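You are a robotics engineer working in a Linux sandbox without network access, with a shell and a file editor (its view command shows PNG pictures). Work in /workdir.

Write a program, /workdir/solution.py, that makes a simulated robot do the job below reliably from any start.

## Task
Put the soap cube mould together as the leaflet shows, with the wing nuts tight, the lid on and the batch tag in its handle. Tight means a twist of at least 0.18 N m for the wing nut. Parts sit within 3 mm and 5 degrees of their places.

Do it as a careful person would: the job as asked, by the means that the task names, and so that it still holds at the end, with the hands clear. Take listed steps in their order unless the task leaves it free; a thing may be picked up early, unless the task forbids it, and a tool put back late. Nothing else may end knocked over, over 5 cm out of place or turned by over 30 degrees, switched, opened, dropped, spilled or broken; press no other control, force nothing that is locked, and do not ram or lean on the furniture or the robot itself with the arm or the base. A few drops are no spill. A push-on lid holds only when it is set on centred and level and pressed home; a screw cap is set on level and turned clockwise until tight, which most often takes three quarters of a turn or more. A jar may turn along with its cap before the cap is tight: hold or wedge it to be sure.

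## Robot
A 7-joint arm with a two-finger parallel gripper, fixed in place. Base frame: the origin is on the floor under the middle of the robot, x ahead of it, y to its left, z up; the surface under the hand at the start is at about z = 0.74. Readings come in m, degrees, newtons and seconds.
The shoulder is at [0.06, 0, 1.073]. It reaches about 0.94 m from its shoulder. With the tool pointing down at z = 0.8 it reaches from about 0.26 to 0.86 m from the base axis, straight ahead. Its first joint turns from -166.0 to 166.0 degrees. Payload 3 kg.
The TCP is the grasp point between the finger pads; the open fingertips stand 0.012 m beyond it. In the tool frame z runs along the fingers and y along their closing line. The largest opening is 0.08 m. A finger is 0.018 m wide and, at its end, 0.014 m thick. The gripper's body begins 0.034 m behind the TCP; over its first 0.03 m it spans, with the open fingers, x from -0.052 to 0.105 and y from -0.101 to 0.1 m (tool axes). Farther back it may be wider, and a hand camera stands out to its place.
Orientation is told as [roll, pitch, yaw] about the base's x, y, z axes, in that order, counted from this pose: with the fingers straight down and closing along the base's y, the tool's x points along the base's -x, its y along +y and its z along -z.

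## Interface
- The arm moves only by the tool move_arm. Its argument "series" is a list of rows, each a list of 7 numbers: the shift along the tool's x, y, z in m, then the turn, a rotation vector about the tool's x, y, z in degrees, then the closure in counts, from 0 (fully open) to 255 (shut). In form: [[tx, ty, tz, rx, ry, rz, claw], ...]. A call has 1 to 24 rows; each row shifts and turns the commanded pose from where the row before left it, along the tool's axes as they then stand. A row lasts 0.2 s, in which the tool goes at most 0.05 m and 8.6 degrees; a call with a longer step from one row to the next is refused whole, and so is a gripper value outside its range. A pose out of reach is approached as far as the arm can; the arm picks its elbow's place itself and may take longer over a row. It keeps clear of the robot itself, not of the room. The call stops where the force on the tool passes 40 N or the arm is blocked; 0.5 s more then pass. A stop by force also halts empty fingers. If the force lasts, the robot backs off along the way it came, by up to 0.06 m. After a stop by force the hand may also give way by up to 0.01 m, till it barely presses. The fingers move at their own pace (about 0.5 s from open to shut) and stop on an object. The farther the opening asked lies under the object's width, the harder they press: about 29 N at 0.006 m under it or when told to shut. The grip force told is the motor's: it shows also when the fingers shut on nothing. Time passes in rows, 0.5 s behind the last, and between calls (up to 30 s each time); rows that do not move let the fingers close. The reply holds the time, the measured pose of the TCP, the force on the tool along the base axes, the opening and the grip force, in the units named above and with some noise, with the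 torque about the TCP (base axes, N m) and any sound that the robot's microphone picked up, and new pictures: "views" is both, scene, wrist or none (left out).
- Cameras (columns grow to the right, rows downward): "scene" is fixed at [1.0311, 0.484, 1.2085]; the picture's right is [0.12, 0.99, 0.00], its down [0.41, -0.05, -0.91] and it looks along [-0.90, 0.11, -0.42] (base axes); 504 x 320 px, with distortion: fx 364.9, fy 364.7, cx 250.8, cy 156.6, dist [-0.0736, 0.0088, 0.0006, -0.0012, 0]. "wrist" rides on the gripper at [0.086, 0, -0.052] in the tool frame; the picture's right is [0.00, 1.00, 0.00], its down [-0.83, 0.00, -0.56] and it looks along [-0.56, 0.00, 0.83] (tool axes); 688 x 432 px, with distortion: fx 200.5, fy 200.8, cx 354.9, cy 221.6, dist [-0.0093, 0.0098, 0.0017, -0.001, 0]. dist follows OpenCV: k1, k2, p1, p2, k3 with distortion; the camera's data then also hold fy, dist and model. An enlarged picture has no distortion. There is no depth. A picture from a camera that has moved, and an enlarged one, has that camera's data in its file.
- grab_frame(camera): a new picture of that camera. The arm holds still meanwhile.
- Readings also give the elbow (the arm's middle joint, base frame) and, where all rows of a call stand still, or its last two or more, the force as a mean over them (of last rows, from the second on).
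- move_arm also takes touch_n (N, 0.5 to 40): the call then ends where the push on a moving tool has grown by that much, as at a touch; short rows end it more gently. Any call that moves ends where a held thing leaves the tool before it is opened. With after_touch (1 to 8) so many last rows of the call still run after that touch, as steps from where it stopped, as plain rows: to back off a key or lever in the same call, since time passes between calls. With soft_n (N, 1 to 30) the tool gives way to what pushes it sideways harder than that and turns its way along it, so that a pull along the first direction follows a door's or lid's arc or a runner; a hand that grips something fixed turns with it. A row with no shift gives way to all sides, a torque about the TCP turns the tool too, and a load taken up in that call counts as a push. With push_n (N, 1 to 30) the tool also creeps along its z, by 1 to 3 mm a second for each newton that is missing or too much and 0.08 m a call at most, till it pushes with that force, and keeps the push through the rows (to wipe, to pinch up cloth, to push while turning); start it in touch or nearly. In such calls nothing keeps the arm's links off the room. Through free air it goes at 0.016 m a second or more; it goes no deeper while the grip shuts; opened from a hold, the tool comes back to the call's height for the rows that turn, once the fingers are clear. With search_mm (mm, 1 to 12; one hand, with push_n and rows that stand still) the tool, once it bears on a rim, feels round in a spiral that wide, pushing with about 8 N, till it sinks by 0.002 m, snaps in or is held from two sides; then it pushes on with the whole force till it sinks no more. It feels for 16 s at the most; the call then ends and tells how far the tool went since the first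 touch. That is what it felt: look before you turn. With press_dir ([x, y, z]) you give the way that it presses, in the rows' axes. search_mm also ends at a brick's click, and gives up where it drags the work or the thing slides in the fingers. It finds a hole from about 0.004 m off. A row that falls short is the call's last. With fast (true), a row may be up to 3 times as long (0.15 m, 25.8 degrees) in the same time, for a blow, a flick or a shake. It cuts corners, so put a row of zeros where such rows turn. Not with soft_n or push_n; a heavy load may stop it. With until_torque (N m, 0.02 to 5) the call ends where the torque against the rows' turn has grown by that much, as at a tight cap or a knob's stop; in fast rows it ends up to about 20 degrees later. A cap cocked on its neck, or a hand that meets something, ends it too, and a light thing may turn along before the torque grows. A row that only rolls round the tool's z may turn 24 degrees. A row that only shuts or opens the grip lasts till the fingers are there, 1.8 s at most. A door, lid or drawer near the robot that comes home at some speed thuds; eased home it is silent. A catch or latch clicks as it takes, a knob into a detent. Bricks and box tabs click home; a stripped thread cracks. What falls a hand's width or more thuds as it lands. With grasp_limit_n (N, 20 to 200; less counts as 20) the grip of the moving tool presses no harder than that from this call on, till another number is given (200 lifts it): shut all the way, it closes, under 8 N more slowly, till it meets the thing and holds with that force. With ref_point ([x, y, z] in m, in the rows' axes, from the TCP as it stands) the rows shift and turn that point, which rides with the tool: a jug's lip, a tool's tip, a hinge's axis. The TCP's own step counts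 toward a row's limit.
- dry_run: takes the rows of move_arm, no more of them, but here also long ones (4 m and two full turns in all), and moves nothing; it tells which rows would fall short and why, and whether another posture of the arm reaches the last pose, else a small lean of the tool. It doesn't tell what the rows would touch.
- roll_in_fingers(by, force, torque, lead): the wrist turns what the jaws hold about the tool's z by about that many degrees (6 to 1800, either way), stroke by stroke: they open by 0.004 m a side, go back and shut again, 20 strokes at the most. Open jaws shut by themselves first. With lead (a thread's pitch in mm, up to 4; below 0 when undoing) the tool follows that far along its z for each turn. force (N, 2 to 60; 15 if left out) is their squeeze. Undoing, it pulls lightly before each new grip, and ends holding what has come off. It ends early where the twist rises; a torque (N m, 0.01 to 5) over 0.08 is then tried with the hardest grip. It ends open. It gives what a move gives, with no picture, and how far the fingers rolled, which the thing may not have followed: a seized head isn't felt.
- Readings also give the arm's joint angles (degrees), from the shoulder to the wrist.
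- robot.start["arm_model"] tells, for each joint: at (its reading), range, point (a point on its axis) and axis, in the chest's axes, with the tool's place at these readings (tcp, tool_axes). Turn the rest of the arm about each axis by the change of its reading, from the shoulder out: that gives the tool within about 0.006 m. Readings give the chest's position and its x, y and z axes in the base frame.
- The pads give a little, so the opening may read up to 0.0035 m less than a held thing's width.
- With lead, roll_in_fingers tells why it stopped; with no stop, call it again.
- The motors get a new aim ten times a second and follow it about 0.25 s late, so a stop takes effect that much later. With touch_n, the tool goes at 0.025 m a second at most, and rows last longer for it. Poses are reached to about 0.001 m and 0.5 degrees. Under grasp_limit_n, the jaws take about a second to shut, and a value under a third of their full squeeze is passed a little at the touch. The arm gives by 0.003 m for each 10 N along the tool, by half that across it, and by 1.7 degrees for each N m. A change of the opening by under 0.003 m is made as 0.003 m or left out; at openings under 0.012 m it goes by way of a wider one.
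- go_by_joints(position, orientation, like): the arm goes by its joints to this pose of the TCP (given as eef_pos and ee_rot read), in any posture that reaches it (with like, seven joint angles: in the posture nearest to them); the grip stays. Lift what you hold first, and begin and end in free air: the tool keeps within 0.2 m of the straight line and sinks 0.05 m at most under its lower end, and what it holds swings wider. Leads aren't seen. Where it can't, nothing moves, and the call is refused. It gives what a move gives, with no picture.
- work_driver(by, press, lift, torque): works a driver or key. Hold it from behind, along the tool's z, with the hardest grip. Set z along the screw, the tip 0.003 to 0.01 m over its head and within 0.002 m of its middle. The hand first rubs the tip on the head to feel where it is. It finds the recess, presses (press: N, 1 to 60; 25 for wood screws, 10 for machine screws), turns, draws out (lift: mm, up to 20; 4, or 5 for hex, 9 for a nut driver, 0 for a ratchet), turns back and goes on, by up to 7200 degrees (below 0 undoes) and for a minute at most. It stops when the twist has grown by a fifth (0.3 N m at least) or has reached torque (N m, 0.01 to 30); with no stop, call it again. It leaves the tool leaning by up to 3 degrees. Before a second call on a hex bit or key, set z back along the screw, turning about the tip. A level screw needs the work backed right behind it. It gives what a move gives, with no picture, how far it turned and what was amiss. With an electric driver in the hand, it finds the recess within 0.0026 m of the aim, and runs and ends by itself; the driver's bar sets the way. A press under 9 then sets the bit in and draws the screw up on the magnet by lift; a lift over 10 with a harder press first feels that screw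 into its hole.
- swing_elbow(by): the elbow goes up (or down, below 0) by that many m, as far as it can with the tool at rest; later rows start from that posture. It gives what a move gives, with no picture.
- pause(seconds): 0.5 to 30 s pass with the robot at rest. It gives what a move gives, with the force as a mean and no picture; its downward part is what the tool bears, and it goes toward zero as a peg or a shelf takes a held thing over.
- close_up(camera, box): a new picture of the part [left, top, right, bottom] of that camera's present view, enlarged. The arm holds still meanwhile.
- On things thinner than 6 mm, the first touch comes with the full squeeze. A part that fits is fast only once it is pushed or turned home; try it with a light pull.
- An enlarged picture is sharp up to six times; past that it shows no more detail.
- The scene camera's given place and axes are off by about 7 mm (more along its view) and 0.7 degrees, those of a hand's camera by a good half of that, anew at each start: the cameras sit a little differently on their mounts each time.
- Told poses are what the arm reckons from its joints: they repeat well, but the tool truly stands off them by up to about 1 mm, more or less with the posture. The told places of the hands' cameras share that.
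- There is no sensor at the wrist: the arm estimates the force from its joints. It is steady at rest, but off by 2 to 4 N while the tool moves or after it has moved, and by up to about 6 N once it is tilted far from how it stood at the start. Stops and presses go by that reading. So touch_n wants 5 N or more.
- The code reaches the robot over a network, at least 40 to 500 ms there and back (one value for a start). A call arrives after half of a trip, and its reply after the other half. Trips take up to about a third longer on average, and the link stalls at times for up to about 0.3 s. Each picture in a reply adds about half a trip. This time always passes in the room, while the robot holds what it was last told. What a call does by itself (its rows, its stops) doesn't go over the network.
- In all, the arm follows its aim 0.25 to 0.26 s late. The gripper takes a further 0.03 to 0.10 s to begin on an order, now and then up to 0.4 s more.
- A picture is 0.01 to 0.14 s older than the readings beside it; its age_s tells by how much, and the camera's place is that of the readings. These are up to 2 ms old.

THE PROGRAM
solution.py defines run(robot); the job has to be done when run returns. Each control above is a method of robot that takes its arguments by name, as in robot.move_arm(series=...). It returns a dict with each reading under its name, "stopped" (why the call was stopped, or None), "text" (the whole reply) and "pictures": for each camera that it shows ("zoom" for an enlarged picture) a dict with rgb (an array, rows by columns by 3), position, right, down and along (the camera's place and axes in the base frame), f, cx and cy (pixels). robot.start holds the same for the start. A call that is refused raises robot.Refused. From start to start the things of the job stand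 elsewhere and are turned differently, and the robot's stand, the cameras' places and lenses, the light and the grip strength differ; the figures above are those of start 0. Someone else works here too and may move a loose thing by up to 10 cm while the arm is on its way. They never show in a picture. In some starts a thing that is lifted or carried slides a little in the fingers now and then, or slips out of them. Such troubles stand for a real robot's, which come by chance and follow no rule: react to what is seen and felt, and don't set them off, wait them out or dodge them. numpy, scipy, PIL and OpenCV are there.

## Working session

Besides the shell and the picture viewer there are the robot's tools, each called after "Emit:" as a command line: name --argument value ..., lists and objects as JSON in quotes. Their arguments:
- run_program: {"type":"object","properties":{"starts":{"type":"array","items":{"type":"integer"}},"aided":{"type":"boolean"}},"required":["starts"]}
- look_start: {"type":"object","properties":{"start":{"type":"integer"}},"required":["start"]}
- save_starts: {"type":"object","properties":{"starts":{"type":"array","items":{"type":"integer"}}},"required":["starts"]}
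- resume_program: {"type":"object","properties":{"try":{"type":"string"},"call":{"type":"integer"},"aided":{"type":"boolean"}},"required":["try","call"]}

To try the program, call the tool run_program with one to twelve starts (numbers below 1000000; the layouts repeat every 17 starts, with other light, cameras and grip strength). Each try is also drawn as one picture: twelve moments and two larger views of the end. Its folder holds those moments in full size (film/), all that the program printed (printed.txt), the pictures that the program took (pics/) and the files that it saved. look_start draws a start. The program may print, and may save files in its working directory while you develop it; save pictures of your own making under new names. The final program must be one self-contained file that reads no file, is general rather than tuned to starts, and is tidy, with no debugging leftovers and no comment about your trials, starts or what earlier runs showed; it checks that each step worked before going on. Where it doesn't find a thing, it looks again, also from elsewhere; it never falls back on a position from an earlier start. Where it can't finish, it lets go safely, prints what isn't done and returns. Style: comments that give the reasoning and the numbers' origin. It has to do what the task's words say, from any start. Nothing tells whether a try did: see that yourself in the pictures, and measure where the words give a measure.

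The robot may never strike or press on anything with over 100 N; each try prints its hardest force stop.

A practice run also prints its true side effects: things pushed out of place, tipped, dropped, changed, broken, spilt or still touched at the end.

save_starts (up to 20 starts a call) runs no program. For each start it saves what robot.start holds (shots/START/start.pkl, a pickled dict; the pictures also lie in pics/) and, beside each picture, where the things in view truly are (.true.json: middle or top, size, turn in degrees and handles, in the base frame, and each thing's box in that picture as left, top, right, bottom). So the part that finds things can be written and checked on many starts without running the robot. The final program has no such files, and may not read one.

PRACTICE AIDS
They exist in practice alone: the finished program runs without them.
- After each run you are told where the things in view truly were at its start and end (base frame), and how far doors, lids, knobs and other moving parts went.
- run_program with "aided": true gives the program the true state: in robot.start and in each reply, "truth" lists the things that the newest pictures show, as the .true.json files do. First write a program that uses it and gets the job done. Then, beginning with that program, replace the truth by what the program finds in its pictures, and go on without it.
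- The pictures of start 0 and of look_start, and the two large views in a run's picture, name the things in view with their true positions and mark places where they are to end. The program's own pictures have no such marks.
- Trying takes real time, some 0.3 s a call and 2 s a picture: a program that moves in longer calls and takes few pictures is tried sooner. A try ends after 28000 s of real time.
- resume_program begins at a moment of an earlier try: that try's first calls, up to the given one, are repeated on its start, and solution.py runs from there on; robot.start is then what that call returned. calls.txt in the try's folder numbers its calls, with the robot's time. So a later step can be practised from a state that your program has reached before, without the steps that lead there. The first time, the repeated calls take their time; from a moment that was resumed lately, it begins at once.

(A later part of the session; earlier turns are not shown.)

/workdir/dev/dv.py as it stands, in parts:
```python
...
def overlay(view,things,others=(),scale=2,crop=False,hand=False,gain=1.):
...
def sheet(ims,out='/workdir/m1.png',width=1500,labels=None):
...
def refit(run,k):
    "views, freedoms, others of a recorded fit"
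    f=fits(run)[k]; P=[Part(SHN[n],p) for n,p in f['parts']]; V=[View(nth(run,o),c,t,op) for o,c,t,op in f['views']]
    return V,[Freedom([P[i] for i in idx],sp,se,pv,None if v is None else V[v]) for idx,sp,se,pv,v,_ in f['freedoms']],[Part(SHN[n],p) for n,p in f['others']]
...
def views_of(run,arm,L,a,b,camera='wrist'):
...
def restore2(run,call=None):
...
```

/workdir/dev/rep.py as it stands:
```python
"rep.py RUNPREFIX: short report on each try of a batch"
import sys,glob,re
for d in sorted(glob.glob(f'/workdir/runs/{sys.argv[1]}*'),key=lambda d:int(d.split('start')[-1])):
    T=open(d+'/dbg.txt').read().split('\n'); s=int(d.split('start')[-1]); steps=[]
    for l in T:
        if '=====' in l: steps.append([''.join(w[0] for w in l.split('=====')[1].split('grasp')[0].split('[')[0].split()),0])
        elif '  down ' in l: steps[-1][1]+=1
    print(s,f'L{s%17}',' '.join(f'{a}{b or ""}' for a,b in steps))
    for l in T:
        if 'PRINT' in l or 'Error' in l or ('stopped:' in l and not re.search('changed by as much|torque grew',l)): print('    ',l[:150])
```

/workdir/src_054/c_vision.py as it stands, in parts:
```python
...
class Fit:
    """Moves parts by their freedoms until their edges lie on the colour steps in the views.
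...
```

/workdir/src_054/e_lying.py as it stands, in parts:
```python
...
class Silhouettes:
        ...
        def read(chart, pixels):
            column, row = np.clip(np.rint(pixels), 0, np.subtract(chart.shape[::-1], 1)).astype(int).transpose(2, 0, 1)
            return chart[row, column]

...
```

Emit:
run_program --starts '[97,98,99,100,101,102,103,104,105,106,107,108]'

```text
start 97: the program ran to its end; ended at 2098 s after 997 calls; force stops 0; side effects: none; picture: runs/054_start97/film.png
truly, at the start (base frame, m): cube mould base middle [0.215, 0.62, 0.793], turned 0.0 degrees; long mould wall middle [-0.065, 0.515, 0.774], turned 0.0 degrees; short mould wall middle [0.57, 0.555, 0.774], turned -90.0 degrees; long divider middle [0.51, 0.7, 0.771], turned 0.0 degrees; clamp bar middle [0.215, 0.485, 0.762], turned 90.0 degrees; long mould wall middle [-0.151, 0.42, 0.774], turned 4.0 degrees; short mould wall middle [0.615, 0.555, 0.774], turned 90.0 degrees; long divider middle [0.51, 0.658, 0.771], turned 0.0 degrees; clamp bar middle [0.215, 0.423, 0.762], turned 90.0 degrees; short divider middle [0.4, 0.555, 0.771], turned 90.0 degrees; short divider middle [0.441, 0.555, 0.771], turned 90.0 degrees; short divider middle [0.482, 0.555, 0.771], turned 90.0 degrees; short divider middle [0.523, 0.555, 0.771], turned 90.0 degrees; mould lid middle [-0.097, 0.665, 0.767], turned -158.0 degrees; batch tag middle [0.585, 0.44, 0.774], turned 0.0 degrees; wing nut middle [0.355, 0.405, 0.758], turned -128.0 degrees
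truly, at the end (base frame, m): cube mould base middle [0.215, 0.619, 0.793], turned 0.0 degrees; long mould wall middle [0.215, 0.69, 0.794], turned 0.0 degrees; short mould wall middle [0.321, 0.619, 0.794], turned -90.0 degrees; long divider middle [0.215, 0.599, 0.791], turned 0.0 degrees; clamp bar middle [0.34, 0.619, 0.824], turned 0.0 degrees; long mould wall middle [0.215, 0.55, 0.794], turned 180.0 degrees; short mould wall middle [0.109, 0.621, 0.794], turned 90.0 degrees; long divider middle [0.215, 0.64, 0.791], turned 0.0 degrees; clamp bar middle [0.09, 0.62, 0.824], turned 180.0 degrees; short divider middle [0.155, 0.62, 0.791], turned -90.0 degrees; short divider middle [0.195, 0.621, 0.791], turned 90.0 degrees; short divider middle [0.235, 0.62, 0.791], turned 90.0 degrees; short divider middle [0.276, 0.62, 0.791], turned 90.0 degrees; mould lid middle [0.215, 0.618, 0.832], turned 180.0 degrees; batch tag middle [0.215, 0.617, 0.861], turned 0.0 degrees; wing nut middle [0.34, 0.689, 0.838], turned -23.0 degrees
the fingers missed the long wall; looking again
the hand finds no room at a wing nut; looking again
real s 3468 cpu 468

start 98: the program ran to its end; ended at 1733 s after 958 calls; force stops 0; side effects: none; picture: runs/054_start98/film.png
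truly, at the start (base frame, m): cube mould base middle [0.165, 0.72, 0.793], turned 0.0 degrees; long mould wall middle [-0.115, 0.615, 0.774], turned 0.0 degrees; short mould wall middle [0.52, 0.655, 0.774], turned -90.0 degrees; long divider middle [0.46, 0.8, 0.771], turned 0.0 degrees; clamp bar middle [0.165, 0.585, 0.762], turned 90.0 degrees; long mould wall middle [-0.19, 0.533, 0.774], turned 12.0 degrees; short mould wall middle [0.565, 0.655, 0.774], turned 90.0 degrees; long divider middle [0.46, 0.758, 0.771], turned 0.0 degrees; clamp bar middle [0.165, 0.523, 0.762], turned 90.0 degrees; short divider middle [0.35, 0.655, 0.771], turned 90.0 degrees; short divider middle [0.391, 0.655, 0.771], turned 90.0 degrees; short divider middle [0.432, 0.655, 0.771], turned 90.0 degrees; short divider middle [0.473, 0.655, 0.771], turned 90.0 degrees; mould lid middle [-0.134, 0.735, 0.767], turned -9.0 degrees; batch tag middle [0.535, 0.54, 0.774], turned 0.0 degrees; wing nut middle [0.296, 0.479, 0.751], turned -116.0 degrees
truly, at the end (base frame, m): cube mould base middle [0.165, 0.72, 0.793], turned 0.0 degrees; long mould wall middle [0.166, 0.79, 0.794], turned 0.0 degrees; short mould wall middle [0.271, 0.72, 0.794], turned -90.0 degrees; long divider middle [0.165, 0.7, 0.791], turned 0.0 degrees; clamp bar middle [0.289, 0.72, 0.824], turned 0.0 degrees; long mould wall middle [0.165, 0.65, 0.794], turned 180.0 degrees; short mould wall middle [0.06, 0.721, 0.794], turned 89.0 degrees; long divider middle [0.166, 0.741, 0.791], turned 0.0 degrees; clamp bar middle [0.041, 0.72, 0.824], turned 180.0 degrees; short divider middle [0.105, 0.721, 0.791], turned 89.0 degrees; short divider middle [0.145, 0.721, 0.791], turned 89.0 degrees; short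 divider middle [0.185, 0.721, 0.791], turned 89.0 degrees; short divider middle [0.227, 0.72, 0.791], turned 90.0 degrees; mould lid middle [0.165, 0.721, 0.832], turned -1.0 degrees; batch tag middle [0.166, 0.721, 0.861], turned 0.0 degrees; wing nut middle [0.289, 0.649, 0.838], turned -30.0 degrees
a wing nut is not where it was; looking again
real s 2958 cpu 366

start 99: the program ran to its end; ended at 1889 s after 999 calls; force stops 0; side effects: none; picture: runs/054_start99/film.png
truly, at the start (base frame, m): cube mould base middle [0.165, 0.72, 0.793], turned 0.0 degrees; long mould wall middle [-0.115, 0.615, 0.774], turned 0.0 degrees; short mould wall middle [0.52, 0.655, 0.774], turned -90.0 degrees; long divider middle [0.46, 0.8, 0.771], turned 0.0 degrees; clamp bar middle [0.165, 0.585, 0.762], turned 90.0 degrees; long mould wall middle [-0.115, 0.56, 0.774], turned 180.0 degrees; short mould wall middle [0.565, 0.655, 0.774], turned 90.0 degrees; long divider middle [0.46, 0.758, 0.771], turned 0.0 degrees; clamp bar middle [0.165, 0.523, 0.762], turned 90.0 degrees; short divider middle [0.35, 0.655, 0.771], turned 90.0 degrees; short divider middle [0.391, 0.655, 0.771], turned 90.0 degrees; short divider middle [0.432, 0.655, 0.771], turned 90.0 degrees; short divider middle [0.473, 0.655, 0.771], turned 90.0 degrees; mould lid middle [-0.19, 0.776, 0.767], turned 131.0 degrees; batch tag middle [0.535, 0.54, 0.774], turned 0.0 degrees; wing nut middle [0.3, 0.545, 0.758], turned 90.0 degrees
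truly, at the end (base frame, m): cube mould base middle [0.166, 0.719, 0.793], turned 0.0 degrees; long mould wall middle [0.166, 0.789, 0.794], turned 0.0 degrees; short mould wall middle [0.271, 0.72, 0.794], turned -91.0 degrees; long divider middle [0.165, 0.699, 0.791], turned 0.0 degrees; clamp bar middle [0.29, 0.718, 0.824], turned 0.0 degrees; long mould wall middle [0.165, 0.649, 0.794], turned 180.0 degrees; short mould wall middle [0.06, 0.72, 0.794], turned 90.0 degrees; long divider middle [0.165, 0.74, 0.791], turned 0.0 degrees; clamp bar middle [0.041, 0.718, 0.824], turned 0.0 degrees; short divider middle [0.105, 0.72, 0.791], turned -90.0 degrees; short divider middle [0.145, 0.719, 0.791], turned 90.0 degrees; short divider middle [0.185, 0.72, 0.791], turned 90.0 degrees; short divider middle [0.226, 0.72, 0.791], turned 90.0 degrees; mould lid middle [0.166, 0.718, 0.832], turned -180.0 degrees; batch tag middle [0.166, 0.719, 0.861], turned 0.0 degrees; wing nut middle [0.041, 0.649, 0.838], turned 162.0 degrees
the fingers missed the lid; looking again
real s 3114 cpu 349

start 100: the program ran to its end; ended at 2760 s after 1367 calls; force stops 0; side effects: none; picture: runs/054_start100/film.png
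truly, at the start (base frame, m): cube mould base middle [0.107, 0.63, 0.793], turned 0.0 degrees; long mould wall middle [-0.27, 0.539, 0.774], turned -177.0 degrees; short mould wall middle [0.462, 0.565, 0.774], turned -90.0 degrees; long divider middle [0.402, 0.71, 0.771], turned 0.0 degrees; clamp bar middle [0.107, 0.495, 0.762], turned 90.0 degrees; long mould wall middle [-0.173, 0.47, 0.774], turned 180.0 degrees; short mould wall middle [0.507, 0.565, 0.774], turned 90.0 degrees; long divider middle [0.402, 0.668, 0.771], turned 0.0 degrees; clamp bar middle [0.107, 0.433, 0.762], turned 90.0 degrees; short divider middle [0.292, 0.565, 0.771], turned 90.0 degrees; short divider middle [0.333, 0.565, 0.771], turned 90.0 degrees; short divider middle [0.374, 0.565, 0.771], turned 90.0 degrees; short divider middle [0.415, 0.565, 0.771], turned 90.0 degrees; mould lid middle [-0.245, 0.724, 0.767], turned -48.0 degrees; batch tag middle [0.477, 0.45, 0.774], turned 0.0 degrees; wing nut middle [0.291, 0.407, 0.758], turned -127.0 degrees
truly, at the end (base frame, m): cube mould base middle [0.108, 0.63, 0.793], turned 0.0 degrees; long mould wall middle [0.107, 0.56, 0.794], turned 180.0 degrees; short mould wall middle [0.213, 0.631, 0.794], turned -91.0 degrees; long divider middle [0.108, 0.61, 0.791], turned 0.0 degrees; clamp bar middle [0.232, 0.629, 0.824], turned 0.0 degrees; long mould wall middle [0.109, 0.7, 0.794], turned 0.0 degrees; short mould wall middle [0.003, 0.631, 0.794], turned 89.0 degrees; long divider middle [0.108, 0.651, 0.791], turned 0.0 degrees; clamp bar middle [-0.016, 0.631, 0.824], turned 180.0 degrees; short divider middle [0.047, 0.631, 0.791], turned -91.0 degrees; short divider middle [0.088, 0.631, 0.791], turned 89.0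 degrees; short divider middle [0.129, 0.63, 0.791], turned 89.0 degrees; short divider middle [0.169, 0.63, 0.791], turned 89.0 degrees; mould lid middle [-0.245, 0.724, 0.767], turned -48.0 degrees; batch tag middle [0.477, 0.45, 0.774], turned 0.0 degrees; wing nut middle [-0.017, 0.561, 0.838], turned 3.0 degrees
the arm was stopped on its way: the held thing left the tool; the commanded pose is now the measured one; looking again
a wing nut has come off its stud; looking again
the wing nut is not seen in the hand; looking again
the hand finds no room at a wing nut; looking again
the hand finds no room at a wing nut; looking again
the hand finds no room at a wing nut; looking again
the hand finds no room at a wing nut; looking again
the hand finds no room at a wing nut; looking again
the hand finds no room at a wing nut; looking again
the hand finds no room at a wing nut; looking again
Stopped: the hand finds no room at a wing nut. Not done: wing nut, lid, batch tag.
real s 4135 cpu 835

start 101: the program ran to its end; ended at 1896 s after 1012 calls; force stops 0; side effects: none; picture: runs/054_start101/film.png
truly, at the start (base frame, m): cube mould base middle [0.215, 0.67, 0.793], turned 0.0 degrees; long mould wall middle [-0.151, 0.554, 0.774], turned -3.0 degrees; short mould wall middle [0.57, 0.605, 0.774], turned -90.0 degrees; long divider middle [0.51, 0.75, 0.771], turned 0.0 degrees; clamp bar middle [0.215, 0.535, 0.762], turned 90.0 degrees; long mould wall middle [-0.149, 0.477, 0.774], turned -10.0 degrees; short mould wall middle [0.615, 0.605, 0.774], turned 90.0 degrees; long divider middle [0.51, 0.708, 0.771], turned 0.0 degrees; clamp bar middle [0.215, 0.473, 0.762], turned 90.0 degrees; short divider middle [0.4, 0.605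, 0.771], turned 90.0 degrees; short divider middle [0.441, 0.605, 0.771], turned 90.0 degrees; short divider middle [0.482, 0.605, 0.771], turned 90.0 degrees; short divider middle [0.523, 0.605, 0.771], turned 90.0 degrees; mould lid middle [-0.14, 0.731, 0.767], turned -53.0 degrees; batch tag middle [0.585, 0.49, 0.774], turned 0.0 degrees; wing nut middle [0.641, 0.42, 0.747], turned 5.0 degrees
truly, at the end (base frame, m): cube mould base middle [0.215, 0.67, 0.793], turned 0.0 degrees; long mould wall middle [0.215, 0.74, 0.794], turned 0.0 degrees; short mould wall middle [0.321, 0.671, 0.794], turned -90.0 degrees; long divider middle [0.215, 0.65, 0.791], turned 0.0 degrees; clamp bar middle [0.34, 0.67, 0.824], turned 0.0 degrees; long mould wall middle [0.215, 0.6, 0.794], turned 180.0 degrees; short mould wall middle [0.11, 0.67, 0.794], turned 90.0 degrees; long divider middle [0.215, 0.691, 0.791], turned 0.0 degrees; clamp bar middle [0.091, 0.671, 0.824], turned 0.0 degrees; short divider middle [0.154, 0.67, 0.791], turned -90.0 degrees; short divider middle [0.194, 0.671, 0.791], turned 90.0 degrees; short divider middle [0.235, 0.671, 0.791], turned 90.0 degrees; short divider middle [0.275, 0.671, 0.791], turned 90.0 degrees; mould lid middle [0.216, 0.67, 0.832], turned 0.0 degrees; batch tag middle [0.217, 0.67, 0.861], turned 0.0 degrees; wing nut middle [0.091, 0.74, 0.838], turned -16.0 degrees
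a wing nut is not where it was set down; looking again
real s 3247 cpu 398

start 102: the program ran to its end; ended at 1817 s after 934 calls; force stops 0; side effects: none; picture: runs/054_start102/film.png
truly, at the start (base frame, m): cube mould base middle [0.165, 0.67, 0.793], turned 0.0 degrees; long mould wall middle [-0.115, 0.565, 0.774], turned 0.0 degrees; short mould wall middle [0.52, 0.605, 0.774], turned -90.0 degrees; long divider middle [0.46, 0.75, 0.771], turned 0.0 degrees; clamp bar middle [0.165, 0.535, 0.762], turned 90.0 degrees; long mould wall middle [-0.115, 0.51, 0.774], turned 180.0 degrees; short mould wall middle [0.565, 0.605, 0.774], turned 90.0 degrees; long divider middle [0.46, 0.708, 0.771], turned 0.0 degrees; clamp bar middle [0.165, 0.473, 0.762], turned 90.0 degrees; short divider middle [0.35, 0.605, 0.771], turned 90.0 degrees; short divider middle [0.391, 0.605, 0.771], turned 90.0 degrees; short divider middle [0.432, 0.605, 0.771], turned 90.0 degrees; short divider middle [0.473, 0.605, 0.771], turned 90.0 degrees; mould lid middle [-0.167, 0.719, 0.767], turned 18.0 degrees; batch tag middle [0.535, 0.49, 0.774], turned 0.0 degrees; wing nut middle [0.452, 0.469, 0.758], turned 166.0 degrees
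truly, at the end (base frame, m): cube mould base middle [0.166, 0.67, 0.793], turned -1.0 degrees; long mould wall middle [0.166, 0.74, 0.794], turned -1.0 degrees; short mould wall middle [0.271, 0.67, 0.794], turned -91.0 degrees; long divider middle [0.166, 0.65, 0.791], turned 0.0 degrees; clamp bar middle [0.29, 0.669, 0.824], turned 0.0 degrees; long mould wall middle [0.165, 0.6, 0.794], turned 179.0 degrees; short mould wall middle [0.06, 0.672, 0.794], turned 90.0 degrees; long divider middle [0.166, 0.691, 0.791], turned 0.0 degrees; clamp bar middle [0.042, 0.671, 0.824], turned -1.0 degrees; short divider middle [0.105, 0.671, 0.791], turned -90.0 degrees; short divider middle [0.146, 0.671, 0.791], turned -90.0 degrees; short divider middle [0.186, 0.671, 0.791], turned 90.0 degrees; short divider middle [0.227, 0.671, 0.791], turned 90.0 degrees; mould lid middle [0.166, 0.67, 0.832], turned -1.0 degrees; batch tag middle [0.166, 0.67, 0.861], turned -1.0 degrees; wing nut middle [0.042, 0.741, 0.838], turned -3.0 degrees
the fingers missed the wing nut; looking again
real s 3095 cpu 326

start 103: the program ran to its end; ended at 1539 s after 873 calls; force stops 1, the hardest at 40 N; side effects: none; picture: runs/054_start103/film.png
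truly, at the start (base frame, m): cube mould base middle [0.16, 0.622, 0.793], turned 0.0 degrees; long mould wall middle [-0.158, 0.519, 0.774], turned -3.0 degrees; short mould wall middle [0.515, 0.558, 0.774], turned -90.0 degrees; long divider middle [0.455, 0.703, 0.771], turned 0.0 degrees; clamp bar middle [0.16, 0.487, 0.762], turned 90.0 degrees; long mould wall middle [-0.097, 0.415, 0.774], turned -8.0 degrees; short mould wall middle [0.56, 0.558, 0.774], turned 90.0 degrees; long divider middle [0.455, 0.661, 0.771], turned 0.0 degrees; clamp bar middle [0.16, 0.425, 0.762], turned 90.0 degrees; short divider middle [0.345, 0.557, 0.771], turned 90.0 degrees; short divider middle [0.386, 0.557, 0.771], turned 90.0 degrees; short divider middle [0.427, 0.557, 0.771], turned 90.0 degrees; short divider middle [0.468, 0.558, 0.771], turned 90.0 degrees; mould lid middle [-0.13, 0.685, 0.767], turned -8.0 degrees; batch tag middle [0.53, 0.443, 0.774], turned 0.0 degrees; wing nut middle [0.347, 0.442, 0.758], turned -175.0 degrees
truly, at the end (base frame, m): cube mould base middle [0.16, 0.621, 0.793], turned 0.0 degrees; long mould wall middle [0.16, 0.692, 0.794], turned 0.0 degrees; short mould wall middle [0.266, 0.623, 0.794], turned -90.0 degrees; long divider middle [0.16, 0.602, 0.791], turned 0.0 degrees; clamp bar middle [0.285, 0.622, 0.824], turned 0.0 degrees; long mould wall middle [0.16, 0.551, 0.794], turned 180.0 degrees; short mould wall middle [0.054, 0.622, 0.794], turned 90.0 degrees; long divider middle [0.16, 0.643, 0.791], turned 0.0 degrees; clamp bar middle [0.035, 0.622, 0.824], turned 180.0 degrees; short divider middle [0.099, 0.622, 0.791], turned -90.0 degrees; short divider middle [0.14, 0.622, 0.791], turned -90.0 degrees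; short divider middle [0.18, 0.623, 0.791], turned 90.0 degrees; short divider middle [0.221, 0.622, 0.791], turned 90.0 degrees; mould lid middle [0.16, 0.622, 0.832], turned 0.0 degrees; batch tag middle [0.16, 0.622, 0.861], turned 0.0 degrees; wing nut middle [0.035, 0.551, 0.838], turned -8.0 degrees
real s 2743 cpu 280

start 104: the program ran to its end; ended at 2264 s after 1114 calls; force stops 0; side effects: none; picture: runs/054_start104/film.png
truly, at the start (base frame, m): cube mould base middle [0.185, 0.721, 0.793], turned -1.0 degrees; long mould wall middle [-0.098, 0.623, 0.774], turned -1.0 degrees; short mould wall middle [0.538, 0.647, 0.774], turned -91.0 degrees; long divider middle [0.482, 0.793, 0.771], turned -1.0 degrees; clamp bar middle [0.182, 0.586, 0.762], turned 89.0 degrees; long mould wall middle [-0.143, 0.581, 0.774], turned 1.0 degrees; short mould wall middle [0.583, 0.646, 0.774], turned 89.0 degrees; long divider middle [0.481, 0.751, 0.771], turned -1.0 degrees; clamp bar middle [0.18, 0.524, 0.762], turned 89.0 degrees; short divider middle [0.368, 0.651, 0.771], turned 89.0 degrees; short divider middle [0.409, 0.65, 0.771], turned 89.0 degrees; short divider middle [0.45, 0.649, 0.771], turned 89.0 degrees; short divider middle [0.491, 0.648, 0.771], turned 89.0 degrees; mould lid middle [-0.099, 0.748, 0.767], turned -1.0 degrees; batch tag middle [0.55, 0.531, 0.774], turned -1.0 degrees; wing nut middle [0.471, 0.488, 0.758], turned -170.0 degrees
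truly, at the end (base frame, m): cube mould base middle [0.185, 0.719, 0.793], turned -1.0 degrees; long mould wall middle [0.186, 0.789, 0.794], turned -2.0 degrees; short mould wall middle [0.291, 0.717, 0.794], turned -91.0 degrees; long divider middle [0.184, 0.699, 0.791], turned -1.0 degrees; clamp bar middle [0.309, 0.715, 0.824], turned -1.0 degrees; long mould wall middle [0.183, 0.649, 0.794], turned 179.0 degrees; short mould wall middle [0.079, 0.721, 0.794], turned 89.0 degrees; long divider middle [0.185, 0.74, 0.791], turned -1.0 degrees; clamp bar middle [0.06, 0.721, 0.824], turned -2.0 degrees; short divider middle [0.124, 0.72, 0.791], turned -91.0 degrees; short divider middle [0.165, 0.72, 0.791], turned 89.0 degrees; short divider middle [0.205, 0.719, 0.791], turned 89.0 degrees; short divider middle [0.246, 0.718, 0.791], turned 89.0 degrees; mould lid middle [0.185, 0.719, 0.832], turned -1.0 degrees; batch tag middle [0.185, 0.719, 0.861], turned -1.0 degrees; wing nut middle [0.311, 0.786, 0.838], turned -136.0 degrees
the arm was stopped on its way: stopped in row 5: the held thing left the tool; the commanded pose is now the measured one; looking again
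the arm was stopped on its way: stopped in row 4: the held thing left the tool; the commanded pose is now the measured one; looking again
a wing nut is not where it was; looking again
a wing nut is not where it was set down; looking again
real s 3579 cpu 434

start 105: the program ran to its end; ended at 2178 s after 953 calls; force stops 0; side effects: none; picture: runs/054_start105/film.png
truly, at the start (base frame, m): cube mould base middle [0.116, 0.678, 0.793], turned -1.0 degrees; long mould wall middle [-0.167, 0.579, 0.774], turned -1.0 degrees; short mould wall middle [0.469, 0.605, 0.774], turned -91.0 degrees; long divider middle [0.412, 0.752, 0.771], turned -1.0 degrees; clamp bar middle [0.113, 0.543, 0.762], turned 89.0 degrees; long mould wall middle [-0.21, 0.469, 0.774], turned 171.0 degrees; short mould wall middle [0.514, 0.604, 0.774], turned 89.0 degrees; long divider middle [0.411, 0.71, 0.771], turned -1.0 degrees; clamp bar middle [0.111, 0.481, 0.762], turned 89.0 degrees; short divider middle [0.299, 0.609, 0.771], turned 89.0 degrees; short divider middle [0.34, 0.608, 0.771], turned 89.0 degrees; short divider middle [0.381, 0.607, 0.771], turned 89.0 degrees; short divider middle [0.422, 0.606, 0.771], turned 89.0 degrees; mould lid middle [-0.189, 0.718, 0.767], turned -179.0 degrees; batch tag middle [0.482, 0.49, 0.774], turned -1.0 degrees; wing nut middle [0.247, 0.5, 0.758], turned 89.0 degrees
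truly, at the end (base frame, m): cube mould base middle [0.116, 0.677, 0.793], turned -2.0 degrees; long mould wall middle [0.118, 0.747, 0.794], turned -2.0 degrees; short mould wall middle [0.222, 0.675, 0.794], turned -92.0 degrees; long divider middle [0.115, 0.657, 0.791], turned -2.0 degrees; clamp bar middle [0.241, 0.674, 0.824], turned -2.0 degrees; long mould wall middle [0.114, 0.607, 0.794], turned 178.0 degrees; short mould wall middle [0.01, 0.681, 0.794], turned 88.0 degrees; long divider middle [0.116, 0.698, 0.791], turned -2.0 degrees; clamp bar middle [-0.008, 0.681, 0.824], turned -2.0 degrees; short divider middle [0.056, 0.679, 0.791], turned -92.0 degrees; short divider middle [0.096, 0.678, 0.791], turned -92.0 degrees; short divider middle [0.136, 0.677, 0.791], turned 88.0 degrees; short divider middle [0.176, 0.676, 0.791], turned 88.0 degrees; mould lid middle [0.117, 0.677, 0.832], turned 179.0 degrees; batch tag middle [0.117, 0.677, 0.861], turned -1.0 degrees; wing nut middle [0.243, 0.744, 0.838], turned 160.0 degrees
real s 3401 cpu 333

start 106: the program ran to its end; ended at 1681 s after 921 calls; force stops 0; side effects: none; picture: runs/054_start106/film.png
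truly, at the start (base frame, m): cube mould base middle [0.118, 0.616, 0.793], turned -1.0 degrees; long mould wall middle [-0.164, 0.516, 0.774], turned -1.0 degrees; short mould wall middle [0.472, 0.544, 0.774], turned -91.0 degrees; long divider middle [0.415, 0.69, 0.771], turned -1.0 degrees; clamp bar middle [0.116, 0.481, 0.762], turned 89.0 degrees; long mould wall middle [-0.26, 0.462, 0.774], turned 176.0 degrees; short mould wall middle [0.517, 0.543, 0.774], turned 89.0 degrees; long divider middle [0.414, 0.648, 0.771], turned -1.0 degrees; clamp bar middle [0.114, 0.419, 0.762], turned 89.0 degrees; short divider middle [0.302, 0.547, 0.771], turned 89.0 degrees; short divider middle [0.343, 0.546, 0.771], turned 89.0 degrees; short divider middle [0.384, 0.546, 0.771], turned 89.0 degrees; short divider middle [0.425, 0.545, 0.771], turned 89.0 degrees; mould lid middle [-0.259, 0.663, 0.767], turned 10.0 degrees; batch tag middle [0.485, 0.428, 0.774], turned -1.0 degrees; wing nut middle [0.235, 0.385, 0.758], turned -34.0 degrees
truly, at the end (base frame, m): cube mould base middle [0.118, 0.615, 0.793], turned -2.0 degrees; long mould wall middle [0.12, 0.685, 0.794], turned -2.0 degrees; short mould wall middle [0.224, 0.612, 0.794], turned -92.0 degrees; long divider middle [0.117, 0.595, 0.791], turned -2.0 degrees; clamp bar middle [0.242, 0.611, 0.824], turned -2.0 degrees; long mould wall middle [0.116, 0.545, 0.794], turned 178.0 degrees; short mould wall middle [0.013, 0.618, 0.794], turned 88.0 degrees; long divider middle [0.118, 0.636, 0.791], turned -2.0 degrees; clamp bar middle [-0.006, 0.618, 0.824], turned 178.0 degrees; short divider middle [0.057, 0.617, 0.791], turned -92.0 degrees; short divider middle [0.098, 0.616, 0.791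], turned 88.0 degrees; short divider middle [0.138, 0.614, 0.791], turned 88.0 degrees; short divider middle [0.179, 0.614, 0.791], turned 88.0 degrees; mould lid middle [0.119, 0.615, 0.832], turned -2.0 degrees; batch tag middle [0.119, 0.615, 0.861], turned -2.0 degrees; wing nut middle [0.245, 0.681, 0.838], turned 156.0 degrees
a wing nut is not where it was; looking again
real s 2909 cpu 345

start 107: the program ran to its end; ended at 1772 s after 1008 calls; force stops 0; side effects: none; picture: runs/054_start107/film.png
truly, at the start (base frame, m): cube mould base middle [0.143, 0.619, 0.793], turned 1.0 degrees; long mould wall middle [-0.189, 0.524, 0.774], turned 0.0 degrees; short mould wall middle [0.498, 0.56, 0.774], turned -89.0 degrees; long divider middle [0.436, 0.704, 0.771], turned 1.0 degrees; clamp bar middle [0.145, 0.484, 0.762], turned 91.0 degrees; long mould wall middle [-0.135, 0.454, 0.774], turned -179.0 degrees; short mould wall middle [0.544, 0.561, 0.774], turned 91.0 degrees; long divider middle [0.437, 0.662, 0.771], turned 1.0 degrees; clamp bar middle [0.146, 0.422, 0.762], turned 91.0 degrees; short divider middle [0.329, 0.557, 0.771], turned 91.0 degrees; short divider middle [0.37, 0.558, 0.771], turned 91.0 degrees; short divider middle [0.411, 0.559, 0.771], turned 91.0 degrees; short divider middle [0.452, 0.559, 0.771], turned 91.0 degrees; mould lid middle [-0.143, 0.634, 0.767], turned 1.0 degrees; batch tag middle [0.516, 0.445, 0.774], turned 1.0 degrees; wing nut middle [0.438, 0.376, 0.747], turned 168.0 degrees
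truly, at the end (base frame, m): cube mould base middle [0.143, 0.619, 0.793], turned 1.0 degrees; long mould wall middle [0.142, 0.689, 0.794], turned 1.0 degrees; short mould wall middle [0.248, 0.622, 0.794], turned -89.0 degrees; long divider middle [0.143, 0.599, 0.791], turned 1.0 degrees; clamp bar middle [0.268, 0.621, 0.824], turned 1.0 degrees; long mould wall middle [0.144, 0.549, 0.794], turned -179.0 degrees; short mould wall middle [0.038, 0.618, 0.794], turned 91.0 degrees; long divider middle [0.143, 0.64, 0.791], turned 1.0 degrees; clamp bar middle [0.018, 0.617, 0.824], turned -179.0 degrees; short divider middle [0.082, 0.619, 0.791], turned -89.0 degrees; short divider middle [0.122, 0.619, 0.791], turned -89.0 degrees; short divider middle [0.163, 0.62, 0.791], turned 91.0 degrees; short divider middle [0.204, 0.621, 0.791], turned 91.0 degrees; mould lid middle [0.144, 0.619, 0.832], turned 1.0 degrees; batch tag middle [0.144, 0.619, 0.861], turned 1.0 degrees; wing nut middle [0.017, 0.687, 0.838], turned -6.0 degrees
the fingers missed the wing nut; looking again
real s 3041 cpu 358

start 108: the program ran to its end; ended at 1821 s after 912 calls; force stops 0; side effects: none; picture: runs/054_start108/film.png
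truly, at the start (base frame, m): cube mould base middle [0.165, 0.72, 0.793], turned 0.0 degrees; long mould wall middle [-0.212, 0.617, 0.774], turned 171.0 degrees; short mould wall middle [0.52, 0.655, 0.774], turned -90.0 degrees; long divider middle [0.46, 0.8, 0.771], turned 0.0 degrees; clamp bar middle [0.165, 0.585, 0.762], turned 90.0 degrees; long mould wall middle [-0.082, 0.55, 0.774], turned -5.0 degrees; short mould wall middle [0.565, 0.655, 0.774], turned 90.0 degrees; long divider middle [0.46, 0.758, 0.771], turned 0.0 degrees; clamp bar middle [0.165, 0.523, 0.762], turned 90.0 degrees; short divider middle [0.35, 0.655, 0.771], turned 90.0 degrees; short divider middle [0.391, 0.655, 0.771], turned 90.0 degrees; short divider middle [0.432, 0.655, 0.771], turned 90.0 degrees; short divider middle [0.473, 0.655, 0.771], turned 90.0 degrees; mould lid middle [-0.118, 0.748, 0.767], turned 176.0 degrees; batch tag middle [0.535, 0.54, 0.774], turned 0.0 degrees; wing nut middle [0.289, 0.57, 0.758], turned 23.0 degrees
truly, at the end (base frame, m): cube mould base middle [0.165, 0.716, 0.793], turned -1.0 degrees; long mould wall middle [0.165, 0.646, 0.794], turned 179.0 degrees; short mould wall middle [0.271, 0.716, 0.794], turned -91.0 degrees; long divider middle [0.165, 0.696, 0.791], turned -1.0 degrees; clamp bar middle [0.29, 0.714, 0.824], turned -1.0 degrees; long mould wall middle [0.167, 0.786, 0.794], turned -1.0 degrees; short mould wall middle [0.06, 0.718, 0.794], turned 90.0 degrees; long divider middle [0.166, 0.737, 0.791], turned -1.0 degrees; clamp bar middle [0.041, 0.717, 0.824], turned 179.0 degrees; short divider middle [0.104, 0.718, 0.791], turned -91.0 degrees; short divider middle [0.145, 0.717, 0.791], turned -91.0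 degrees; short divider middle [0.186, 0.717, 0.791], turned 89.0 degrees; short divider middle [0.227, 0.717, 0.791], turned 89.0 degrees; mould lid middle [0.165, 0.716, 0.832], turned 179.0 degrees; batch tag middle [0.165, 0.716, 0.861], turned -1.0 degrees; wing nut middle [0.042, 0.788, 0.838], turned 169.0 degrees
the short divider is not where it was; looking again
real s 3061 cpu 295
```

```bash
cd /workdir && python3 dev/rep.py 054 | grep -v "real s\|no room at a wing" | cut -c1-175; echo
```

```text
97 L12 mr-006 lw lw2 lw3 sw2 sw2 ld2 ld2 sd2 sd2 sd2 sd2 cb1 cb1 n n n n n l1 bt2
     [62|36]    stopped: stopped in row 4: the held thing left the tool; the commanded pose is  [ 0.8  0.2 -0.3] [ 0.05  0.11 -0.02] 0.0
     [62|36] PRINT the fingers missed the long wall; looking again
98 L13 mr-006 lw2 lw2 sw2 sw2 ld2 ld2 sd2 sd2 sd2 sd2 cb1 cb1 n n n n n l1 bt2
     [421|241] PRINT a wing nut is not where it was; looking again
99 L14 mr-006 lw3 lw3 sw2 sw2 ld2 ld2 sd2 sd2 sd2 sd2 cb1 cb1 n n n n l l1 bt2
     [914|549] PRINT the fingers missed the lid; looking again
100 L15 mr-006 lw3 lw lw2 sw2 sw2 ld2 ld2 sd2 sd2 sd2 sd2 cb1 cb1 n n n n n n n n n n n n n
     [97|48]    stopped: the held thing left the tool; the commanded pose is now the measured o [6.8 1.1 2.1] [0.07 0.47 0.08] 0.0
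     [97|48] PRINT the arm was stopped on its way: the held thing left the tool; the commanded pose is now the measured one; looking again
     [494|367] PRINT a wing nut has come off its stud; looking again
     [596|595]    stopped: stopped in row 6: the held thing left the tool; the commanded pose is  [-0.8 -1.9 -2.6] [ 0.31 -0.01 -0.14] 0.0
     [608|614] PRINT the wing nut is not seen in the hand; looking again
101 L16 mr-006 lw3 lw3 sw2 sw2 ld2 ld2 sd2 sd2 sd2 sd2 cb1 acb1 cb1 n n n n n l1 bt2
     [521|281]    stopped: stopped in row 5: the held thing left the tool; the commanded pose is  [ 1.4 -2.  -0.4] [0.05 0.07 0.64] 18.8
     [695|431] PRINT a wing nut is not where it was set down; looking again
102 L0 mr-006 lw3 lw2 sw2 sw2 ld2 ld2 sd2 sd2 sd2 sd2 cb1 acb1 cb1 acb1 n n n n n l1 bt2
     [739|408] PRINT the fingers missed the wing nut; looking again
103 L1 mr-006 lw3 lw3 sw2 sw2 ld2 ld2 sd2 sd2 sd2 sd2 cb1 cb1 n n n n l1 bt2
     [374|144]    stopped: stopped in row 1: the force on the tool passed its limit at 40 N (the  [ 0.  -0.3 -0.5] [-0.2  -0.06  0.05] 42.9
104 L2 mr-006 lw3 lw2 sw2 sw sw2 ld2 ld2 sd2 sd2 sd2 sd sd2 cb1 cb1 n n n n n n l1 bt2
     [154|68]    stopped: stopped in row 5: the held thing left the tool; the commanded pose is  [ 0.2 -1.8 -1.2] [ 0.26 -0.11 -0.02] 0.0
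     [154|68] PRINT the arm was stopped on its way: stopped in row 5: the held thing left the tool; the commanded pose is now the measured one; looking aga
     [362|213]    stopped: stopped in row 4: the held thing left the tool; the commanded pose is  [-0.1  0.7 -0.1] [-0.04 -0.23  0.15] 0.0
     [362|213] PRINT the arm was stopped on its way: stopped in row 4: the held thing left the tool; the commanded pose is now the measured one; looking ag
     [715|517] PRINT a wing nut is not where it was; looking again
     [936|748] PRINT a wing nut is not where it was set down; looking again
105 L3 mr-006 lw2 lw3 sw2 sw2 ld2 ld2 sd2 sd2 sd2 sd2 cb1 cb1 n n n n l1 bt2
106 L4 mr-006 lw3 lw2 sw2 sw2 ld2 ld2 sd2 sd2 sd2 sd2 cb1 cb1 n n n n n l1 bt2
     [507|269]    stopped: stopped in row 2: the held thing left the tool; the commanded pose is  [-0.9 -0.2 -1.5] [-0.13 -0.08 -0.11] 19.8
     [518|294] PRINT a wing nut is not where it was; looking again
107 L5 mr-006 lw3 lw2 sw2 sw2 ld2 ld2 sd2 sd2 sd2 sd2 cb1 acb1 cb1 n n n n n l1 bt2
     [779|452] PRINT the fingers missed the wing nut; looking again
108 L6 mr-006 lw2 lw3 sw2 sw2 ld2 ld2 sd2 sd sd2 sd2 sd2 cb1 cb1 n n n n l1 bt2
     [251|104] PRINT the short divider is not where it was; looking again
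```

```bash
cd /workdir && awk '/===== nut/{f=1} f' runs/054_start100/dbg.txt | grep -v "mould \|stopped: stop\|free \|pull\|at nut\|  mat" | sed 's/  */ /g' | cut -c1-150 | head -75
```

```text
[462|336] ===== nut [0.12 0.07] pitch 0.0 yaws 336.15 72.15 t 709.0
[466|337] over nut [ 0.23 -0.31 0. -0. 0. -0.75] 0.72
[471|337] lifted 31.6 [-1.2 -1.8 -2.7]
[478|343] in hand [ 0.09 6.35 10.34 16.61 0.04 -0.03]
[480|343] on stud [-0.51 5.41 22.25 1.01 0.13 -0.01] [-1.4 -1.7 -0.8]
[483|343] turned [-0.93 -0.48 19.65 -0.19 0.04 0.01] [-1.6 -1.9 -0.7] [ 0.24 -0.1 0.35]
[494|367] nut [222.82 694.3 857.04] tilt 107.99 xtilt -59.82 yaw 124.81 low 837.76 0.53
[494|367] PRINT a wing nut has come off its stud; looking again
[503|398] nut [222.42 694.99 855.86] tilt 108.76 xtilt -59.62 yaw 124.92 low 836.42 0.53
[522|400] spots [ 344. -247.] [ 184. -228.] [ 132. -182.] [293. 159.]
[528|424] nut [451.13 383.05 740.33] tilt 0.18 xtilt 0.02 yaw 147.66 low 740.3 0.81
[534|448] nut [290.89 407.77 749.27] tilt 0.36 xtilt 0.06 yaw 53.24 low 749.22 0.81
[540|472] nut [240.64 450.53 749.11] tilt 0.96 xtilt -0.83 yaw 1.52 low 748.97 0.79
[546|496] nut [390.36 783.02 746.13] tilt 66.98 xtilt -13.27 yaw 161.66 low 738.51 0.47
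[546|496] survey 6 views, missing ['wing nut']
[561|498] spots [ 344. -247.] [ 184. -228.] [ 134. -184.] [163. 106.]
[567|522] nut [450.91 383.01 740.42] tilt 0.65 xtilt 0.26 yaw 148.94 low 740.33 0.74
[573|546] nut [291.09 407.71 749.18] tilt 0.27 xtilt 0.19 yaw 53.33 low 749.14 0.8
[579|570] nut [240.6 450.66 749.25] tilt 1.01 xtilt 1.0 yaw -178.43 low 749.11 0.77
[585|594] nut [268.22 722.25 757.69] tilt 95.88 xtilt -17.53 yaw -179.54 low 749.24 0.71
[585|594] survey 11 views, missing []
[585|594] ===== nut [0.12 0.07] pitch 0.0 yaws 336.14 72.14 t 1022.9
[589|595] over nut [-0.15 -0.27 -0. -0. 0. -0.28] 0.74
[595|595] lifted 31.9 [-1.3 -1.9 -2.5]
[608|614] PRINT the wing nut is not seen in the hand; looking again
[620|645] nut [222.69 694.68 856.67] tilt 108.89 xtilt -59.6 yaw 125.25 low 837.2 0.52
[639|647] spots [ 341. -248.] [ 189. -218.] [ 133. -182.] [285. 158.]
[645|671] nut [451.17 383.29 740.23] tilt 0.54 xtilt 0.52 yaw 148.02 low 740.15 0.81
[651|695] nut [296.97 416.42 748.96] tilt 0.48 xtilt -0.43 yaw -126.53 low 748.89 0.83
[657|719] nut [240.76 450.73 749.56] tilt 0.7 xtilt 0.52 yaw -178.68 low 749.46 0.81
[663|743] nut [384.43 780.11 757.27] tilt 67.24 xtilt -19.48 yaw 159.64 low 749.73 0.49
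[663|743] survey 6 views, missing ['wing nut']
[678|745] spots [ 343. -248.] [ 189. -218.] [ 133. -184.] [165. 108.]
[684|769] nut [451.21 383.23 740.12] tilt 0.17 xtilt -0.14 yaw -32.02 low 740.1 0.8
[690|793] nut [296.95 416.47 749.01] tilt 0.65 xtilt 0.49 yaw 53.49 low 748.92 0.83
[696|817] nut [240.74 450.57 748.85] tilt 1.04 xtilt 1.04 yaw -178.08 low 748.7 0.77
[702|841] nut [268.02 722.16 757.69] tilt 95.35 xtilt -17.67 yaw -179.75 low 749.33 0.72
[702|841] survey 11 views, missing []
[702|841] ===== nut [0.12 0.07] pitch 0.0 yaws 336.13 72.13 t 1330.2
[706|842] over nut [ 0.21 -0.08 0. 0. -0. -0.27] 0.81
[711|842] lifted 31.8 [-0.4 -1.7 -2.9]
[718|844] in hand [-0.13 1.52 -6.53 1.17 0.05 0.04]
[720|844] on stud [-0.22 0.05 6.9 0.07 0.15 0.21] [-1.7 -1.4 0.2]
[723|844] turned [-1. 0.95 6.2 -0.13 0.05 0.11] [-2.5 -0.1 -0.5] [ 0.32 -0.04 0.2 ]
[734|868] nut [232.14 700.71 835.83] tilt 0.51 xtilt -0.48 yaw -107.99 low 835.75 0.86
[786|868] tight True stroke 10 lean 0 [0.44 0.08 0.68] [-0.9 -1.7 -0.6] 120.6 18.9
[794|892] nut [233.11 699.04 829.52] tilt 0.21 xtilt 0.2 yaw -18.64 low 829.49 0.81
[794|892] ===== nut [-0.12 -0.07] pitch 0.0 yaws 357.75 93.75 t 1542.4
[798|893] over nut [-0.21 -0.25 0. 0. 0. -0.21] 0.73
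[804|893] lifted 31.9 [-1.3 -2.2 -3.1]
[811|895] in hand [-0.31 0.61 -1.57 0.06 0.37 0. ]
[813|895] on stud [ 0.13 0.1 7.93 0.06 -0.13 0.05] [-2.3 -2.8 0.8]
[816|895] turned [-0.49 0.36 6.93 0.06 -0.23 0.15] [-1.5 -6. 1.2] [ 0.64 -0.02 0.24]
[827|919] nut [-17.48 561.48 835.37] tilt 0.57 xtilt -0.51 yaw -85.89 low 835.29 0.82
[881|919] tight True stroke 10 lean 0 [ 0.38 -0.04 0.7 ] [-0.5 -1.5 -1.1] 140.8 19.3
[889|943] nut [-17.49 561.44 829.54] tilt 0.52 xtilt -0.28 yaw -177.66 low 829.47 0.83
[889|943] ===== nut [-0.12 0.07] pitch 0.0 yaws 356.19 92.19 t 1760.7
[893|944] over nut [ 0.09 0.17 0. 0. -0. 0.01] 0.79
[899|944] lifted 31.9 [-2. -1.9 -1.8]
[906|946] in hand [-0.28 0.67 1.65 -0.02 0.44 -0.03]
[908|946] on stud [ 0.31 0.46 9.05 0.08 -0.16 -0.02] [-2. -2.4 1. ]
[911|946] turned [-0.28 0.16 8.15 0.08 0.04 0.28] [-0.5 -0.9 0.6] [0.18 0.05 0.36]
[922|970] nut [-16.15 701.42 835.76] tilt 1.21 xtilt 1.05 yaw 92.13 low 835.58 0.87
[974|970] tight True stroke 10 lean 0 [ 0.34 -0.1 0.44] [-1. -1.8 -0.2] 145.9 18.7
[982|994] nut [-16.24 701.35 829.05] tilt 0.69 xtilt 0.66 yaw -173.78 low 828.95 0.83
[982|994] ===== nut [ 0.12 -0.07] pitch 0.0 yaws 332.89 68.89 t 1972.8
[982|994] PRINT the hand finds no room at a wing nut; looking again
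[991|1025] nut [236.5 551.42 855.27] tilt 117.34 xtilt 56.13 yaw -140.53 low 834.14 0.5
[1010|1027] spots [289. 161.]
[1016|1051] nut [390.37 783.09 745.77] tilt 65.0 xtilt -10.76 yaw 161.85 low 738.25 0.48
[1016|1051] survey 6 views, missing ['wing nut']
[1031|1053] spots [164. 112.]
[1037|1077] nut [267.91 722.08 758.04] tilt 95.81 xtilt -17.76 yaw -179.78 low 749.6 0.73
[1037|1077] survey 11 views, missing []
[1037|1077] ===== nut [ 0.12 -0.07] pitch 0.0 yaws 332.83 68.83 t 2086.8
```

```bash
cd /workdir && cat dev/ev.py | head -20; python3 dev/ev.py 054_start100 470 481 | cut -c1-170; cat > /tmp/t.py <<'EOF'
exec(open('/workdir/dev/dv.py').read())
run='054_start100'
V,F,O=refit(run,338); f=Fit(V,F,O); ims=[overlay(v,[],scale=1.0,gain=1.2) for v in V[:1]]
V2,F,O=refit(run,1077); ims+=[overlay(v,[],scale=.6,gain=1.2) for v in V2]
arm,bench,L=restore2(run,982); W=views_of(run,arm,L,1016,1031); ims+=[overlay(W[3],[],scale=1,gain=1.2)]
sheet(ims,width=1500)
EOF
python3 /tmp/t.py
```

```text
"ev.py RUN a b: dbg lines between calls a and b, without the routine ones"
import sys,glob,re
d=sorted(glob.glob(f'/workdir/runs/{sys.argv[1]}*'))[0]; a,b=map(int,sys.argv[2:4])
for l in open(d+'/dbg.txt'):
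    m=re.match(r'\[(\d+)\|',l)
    if m and a<=int(m[1])<=b and not re.search(r'changed by as much|torque grew| free | pull | turned |in hand|  mould \[|spots|  down | at nut|on stud',l) or (m and a<=int(m[1])<=b and len(sys.argv)>4):
        print(re.sub(r' +',' ',re.sub(r'np.float64|the commanded pose is( now the measured one)?|the arm was stopped on its way|; looking again','',l.strip()))[:150])
[471|337] lifted 31.6 [-1.2 -1.8 -2.7]
```

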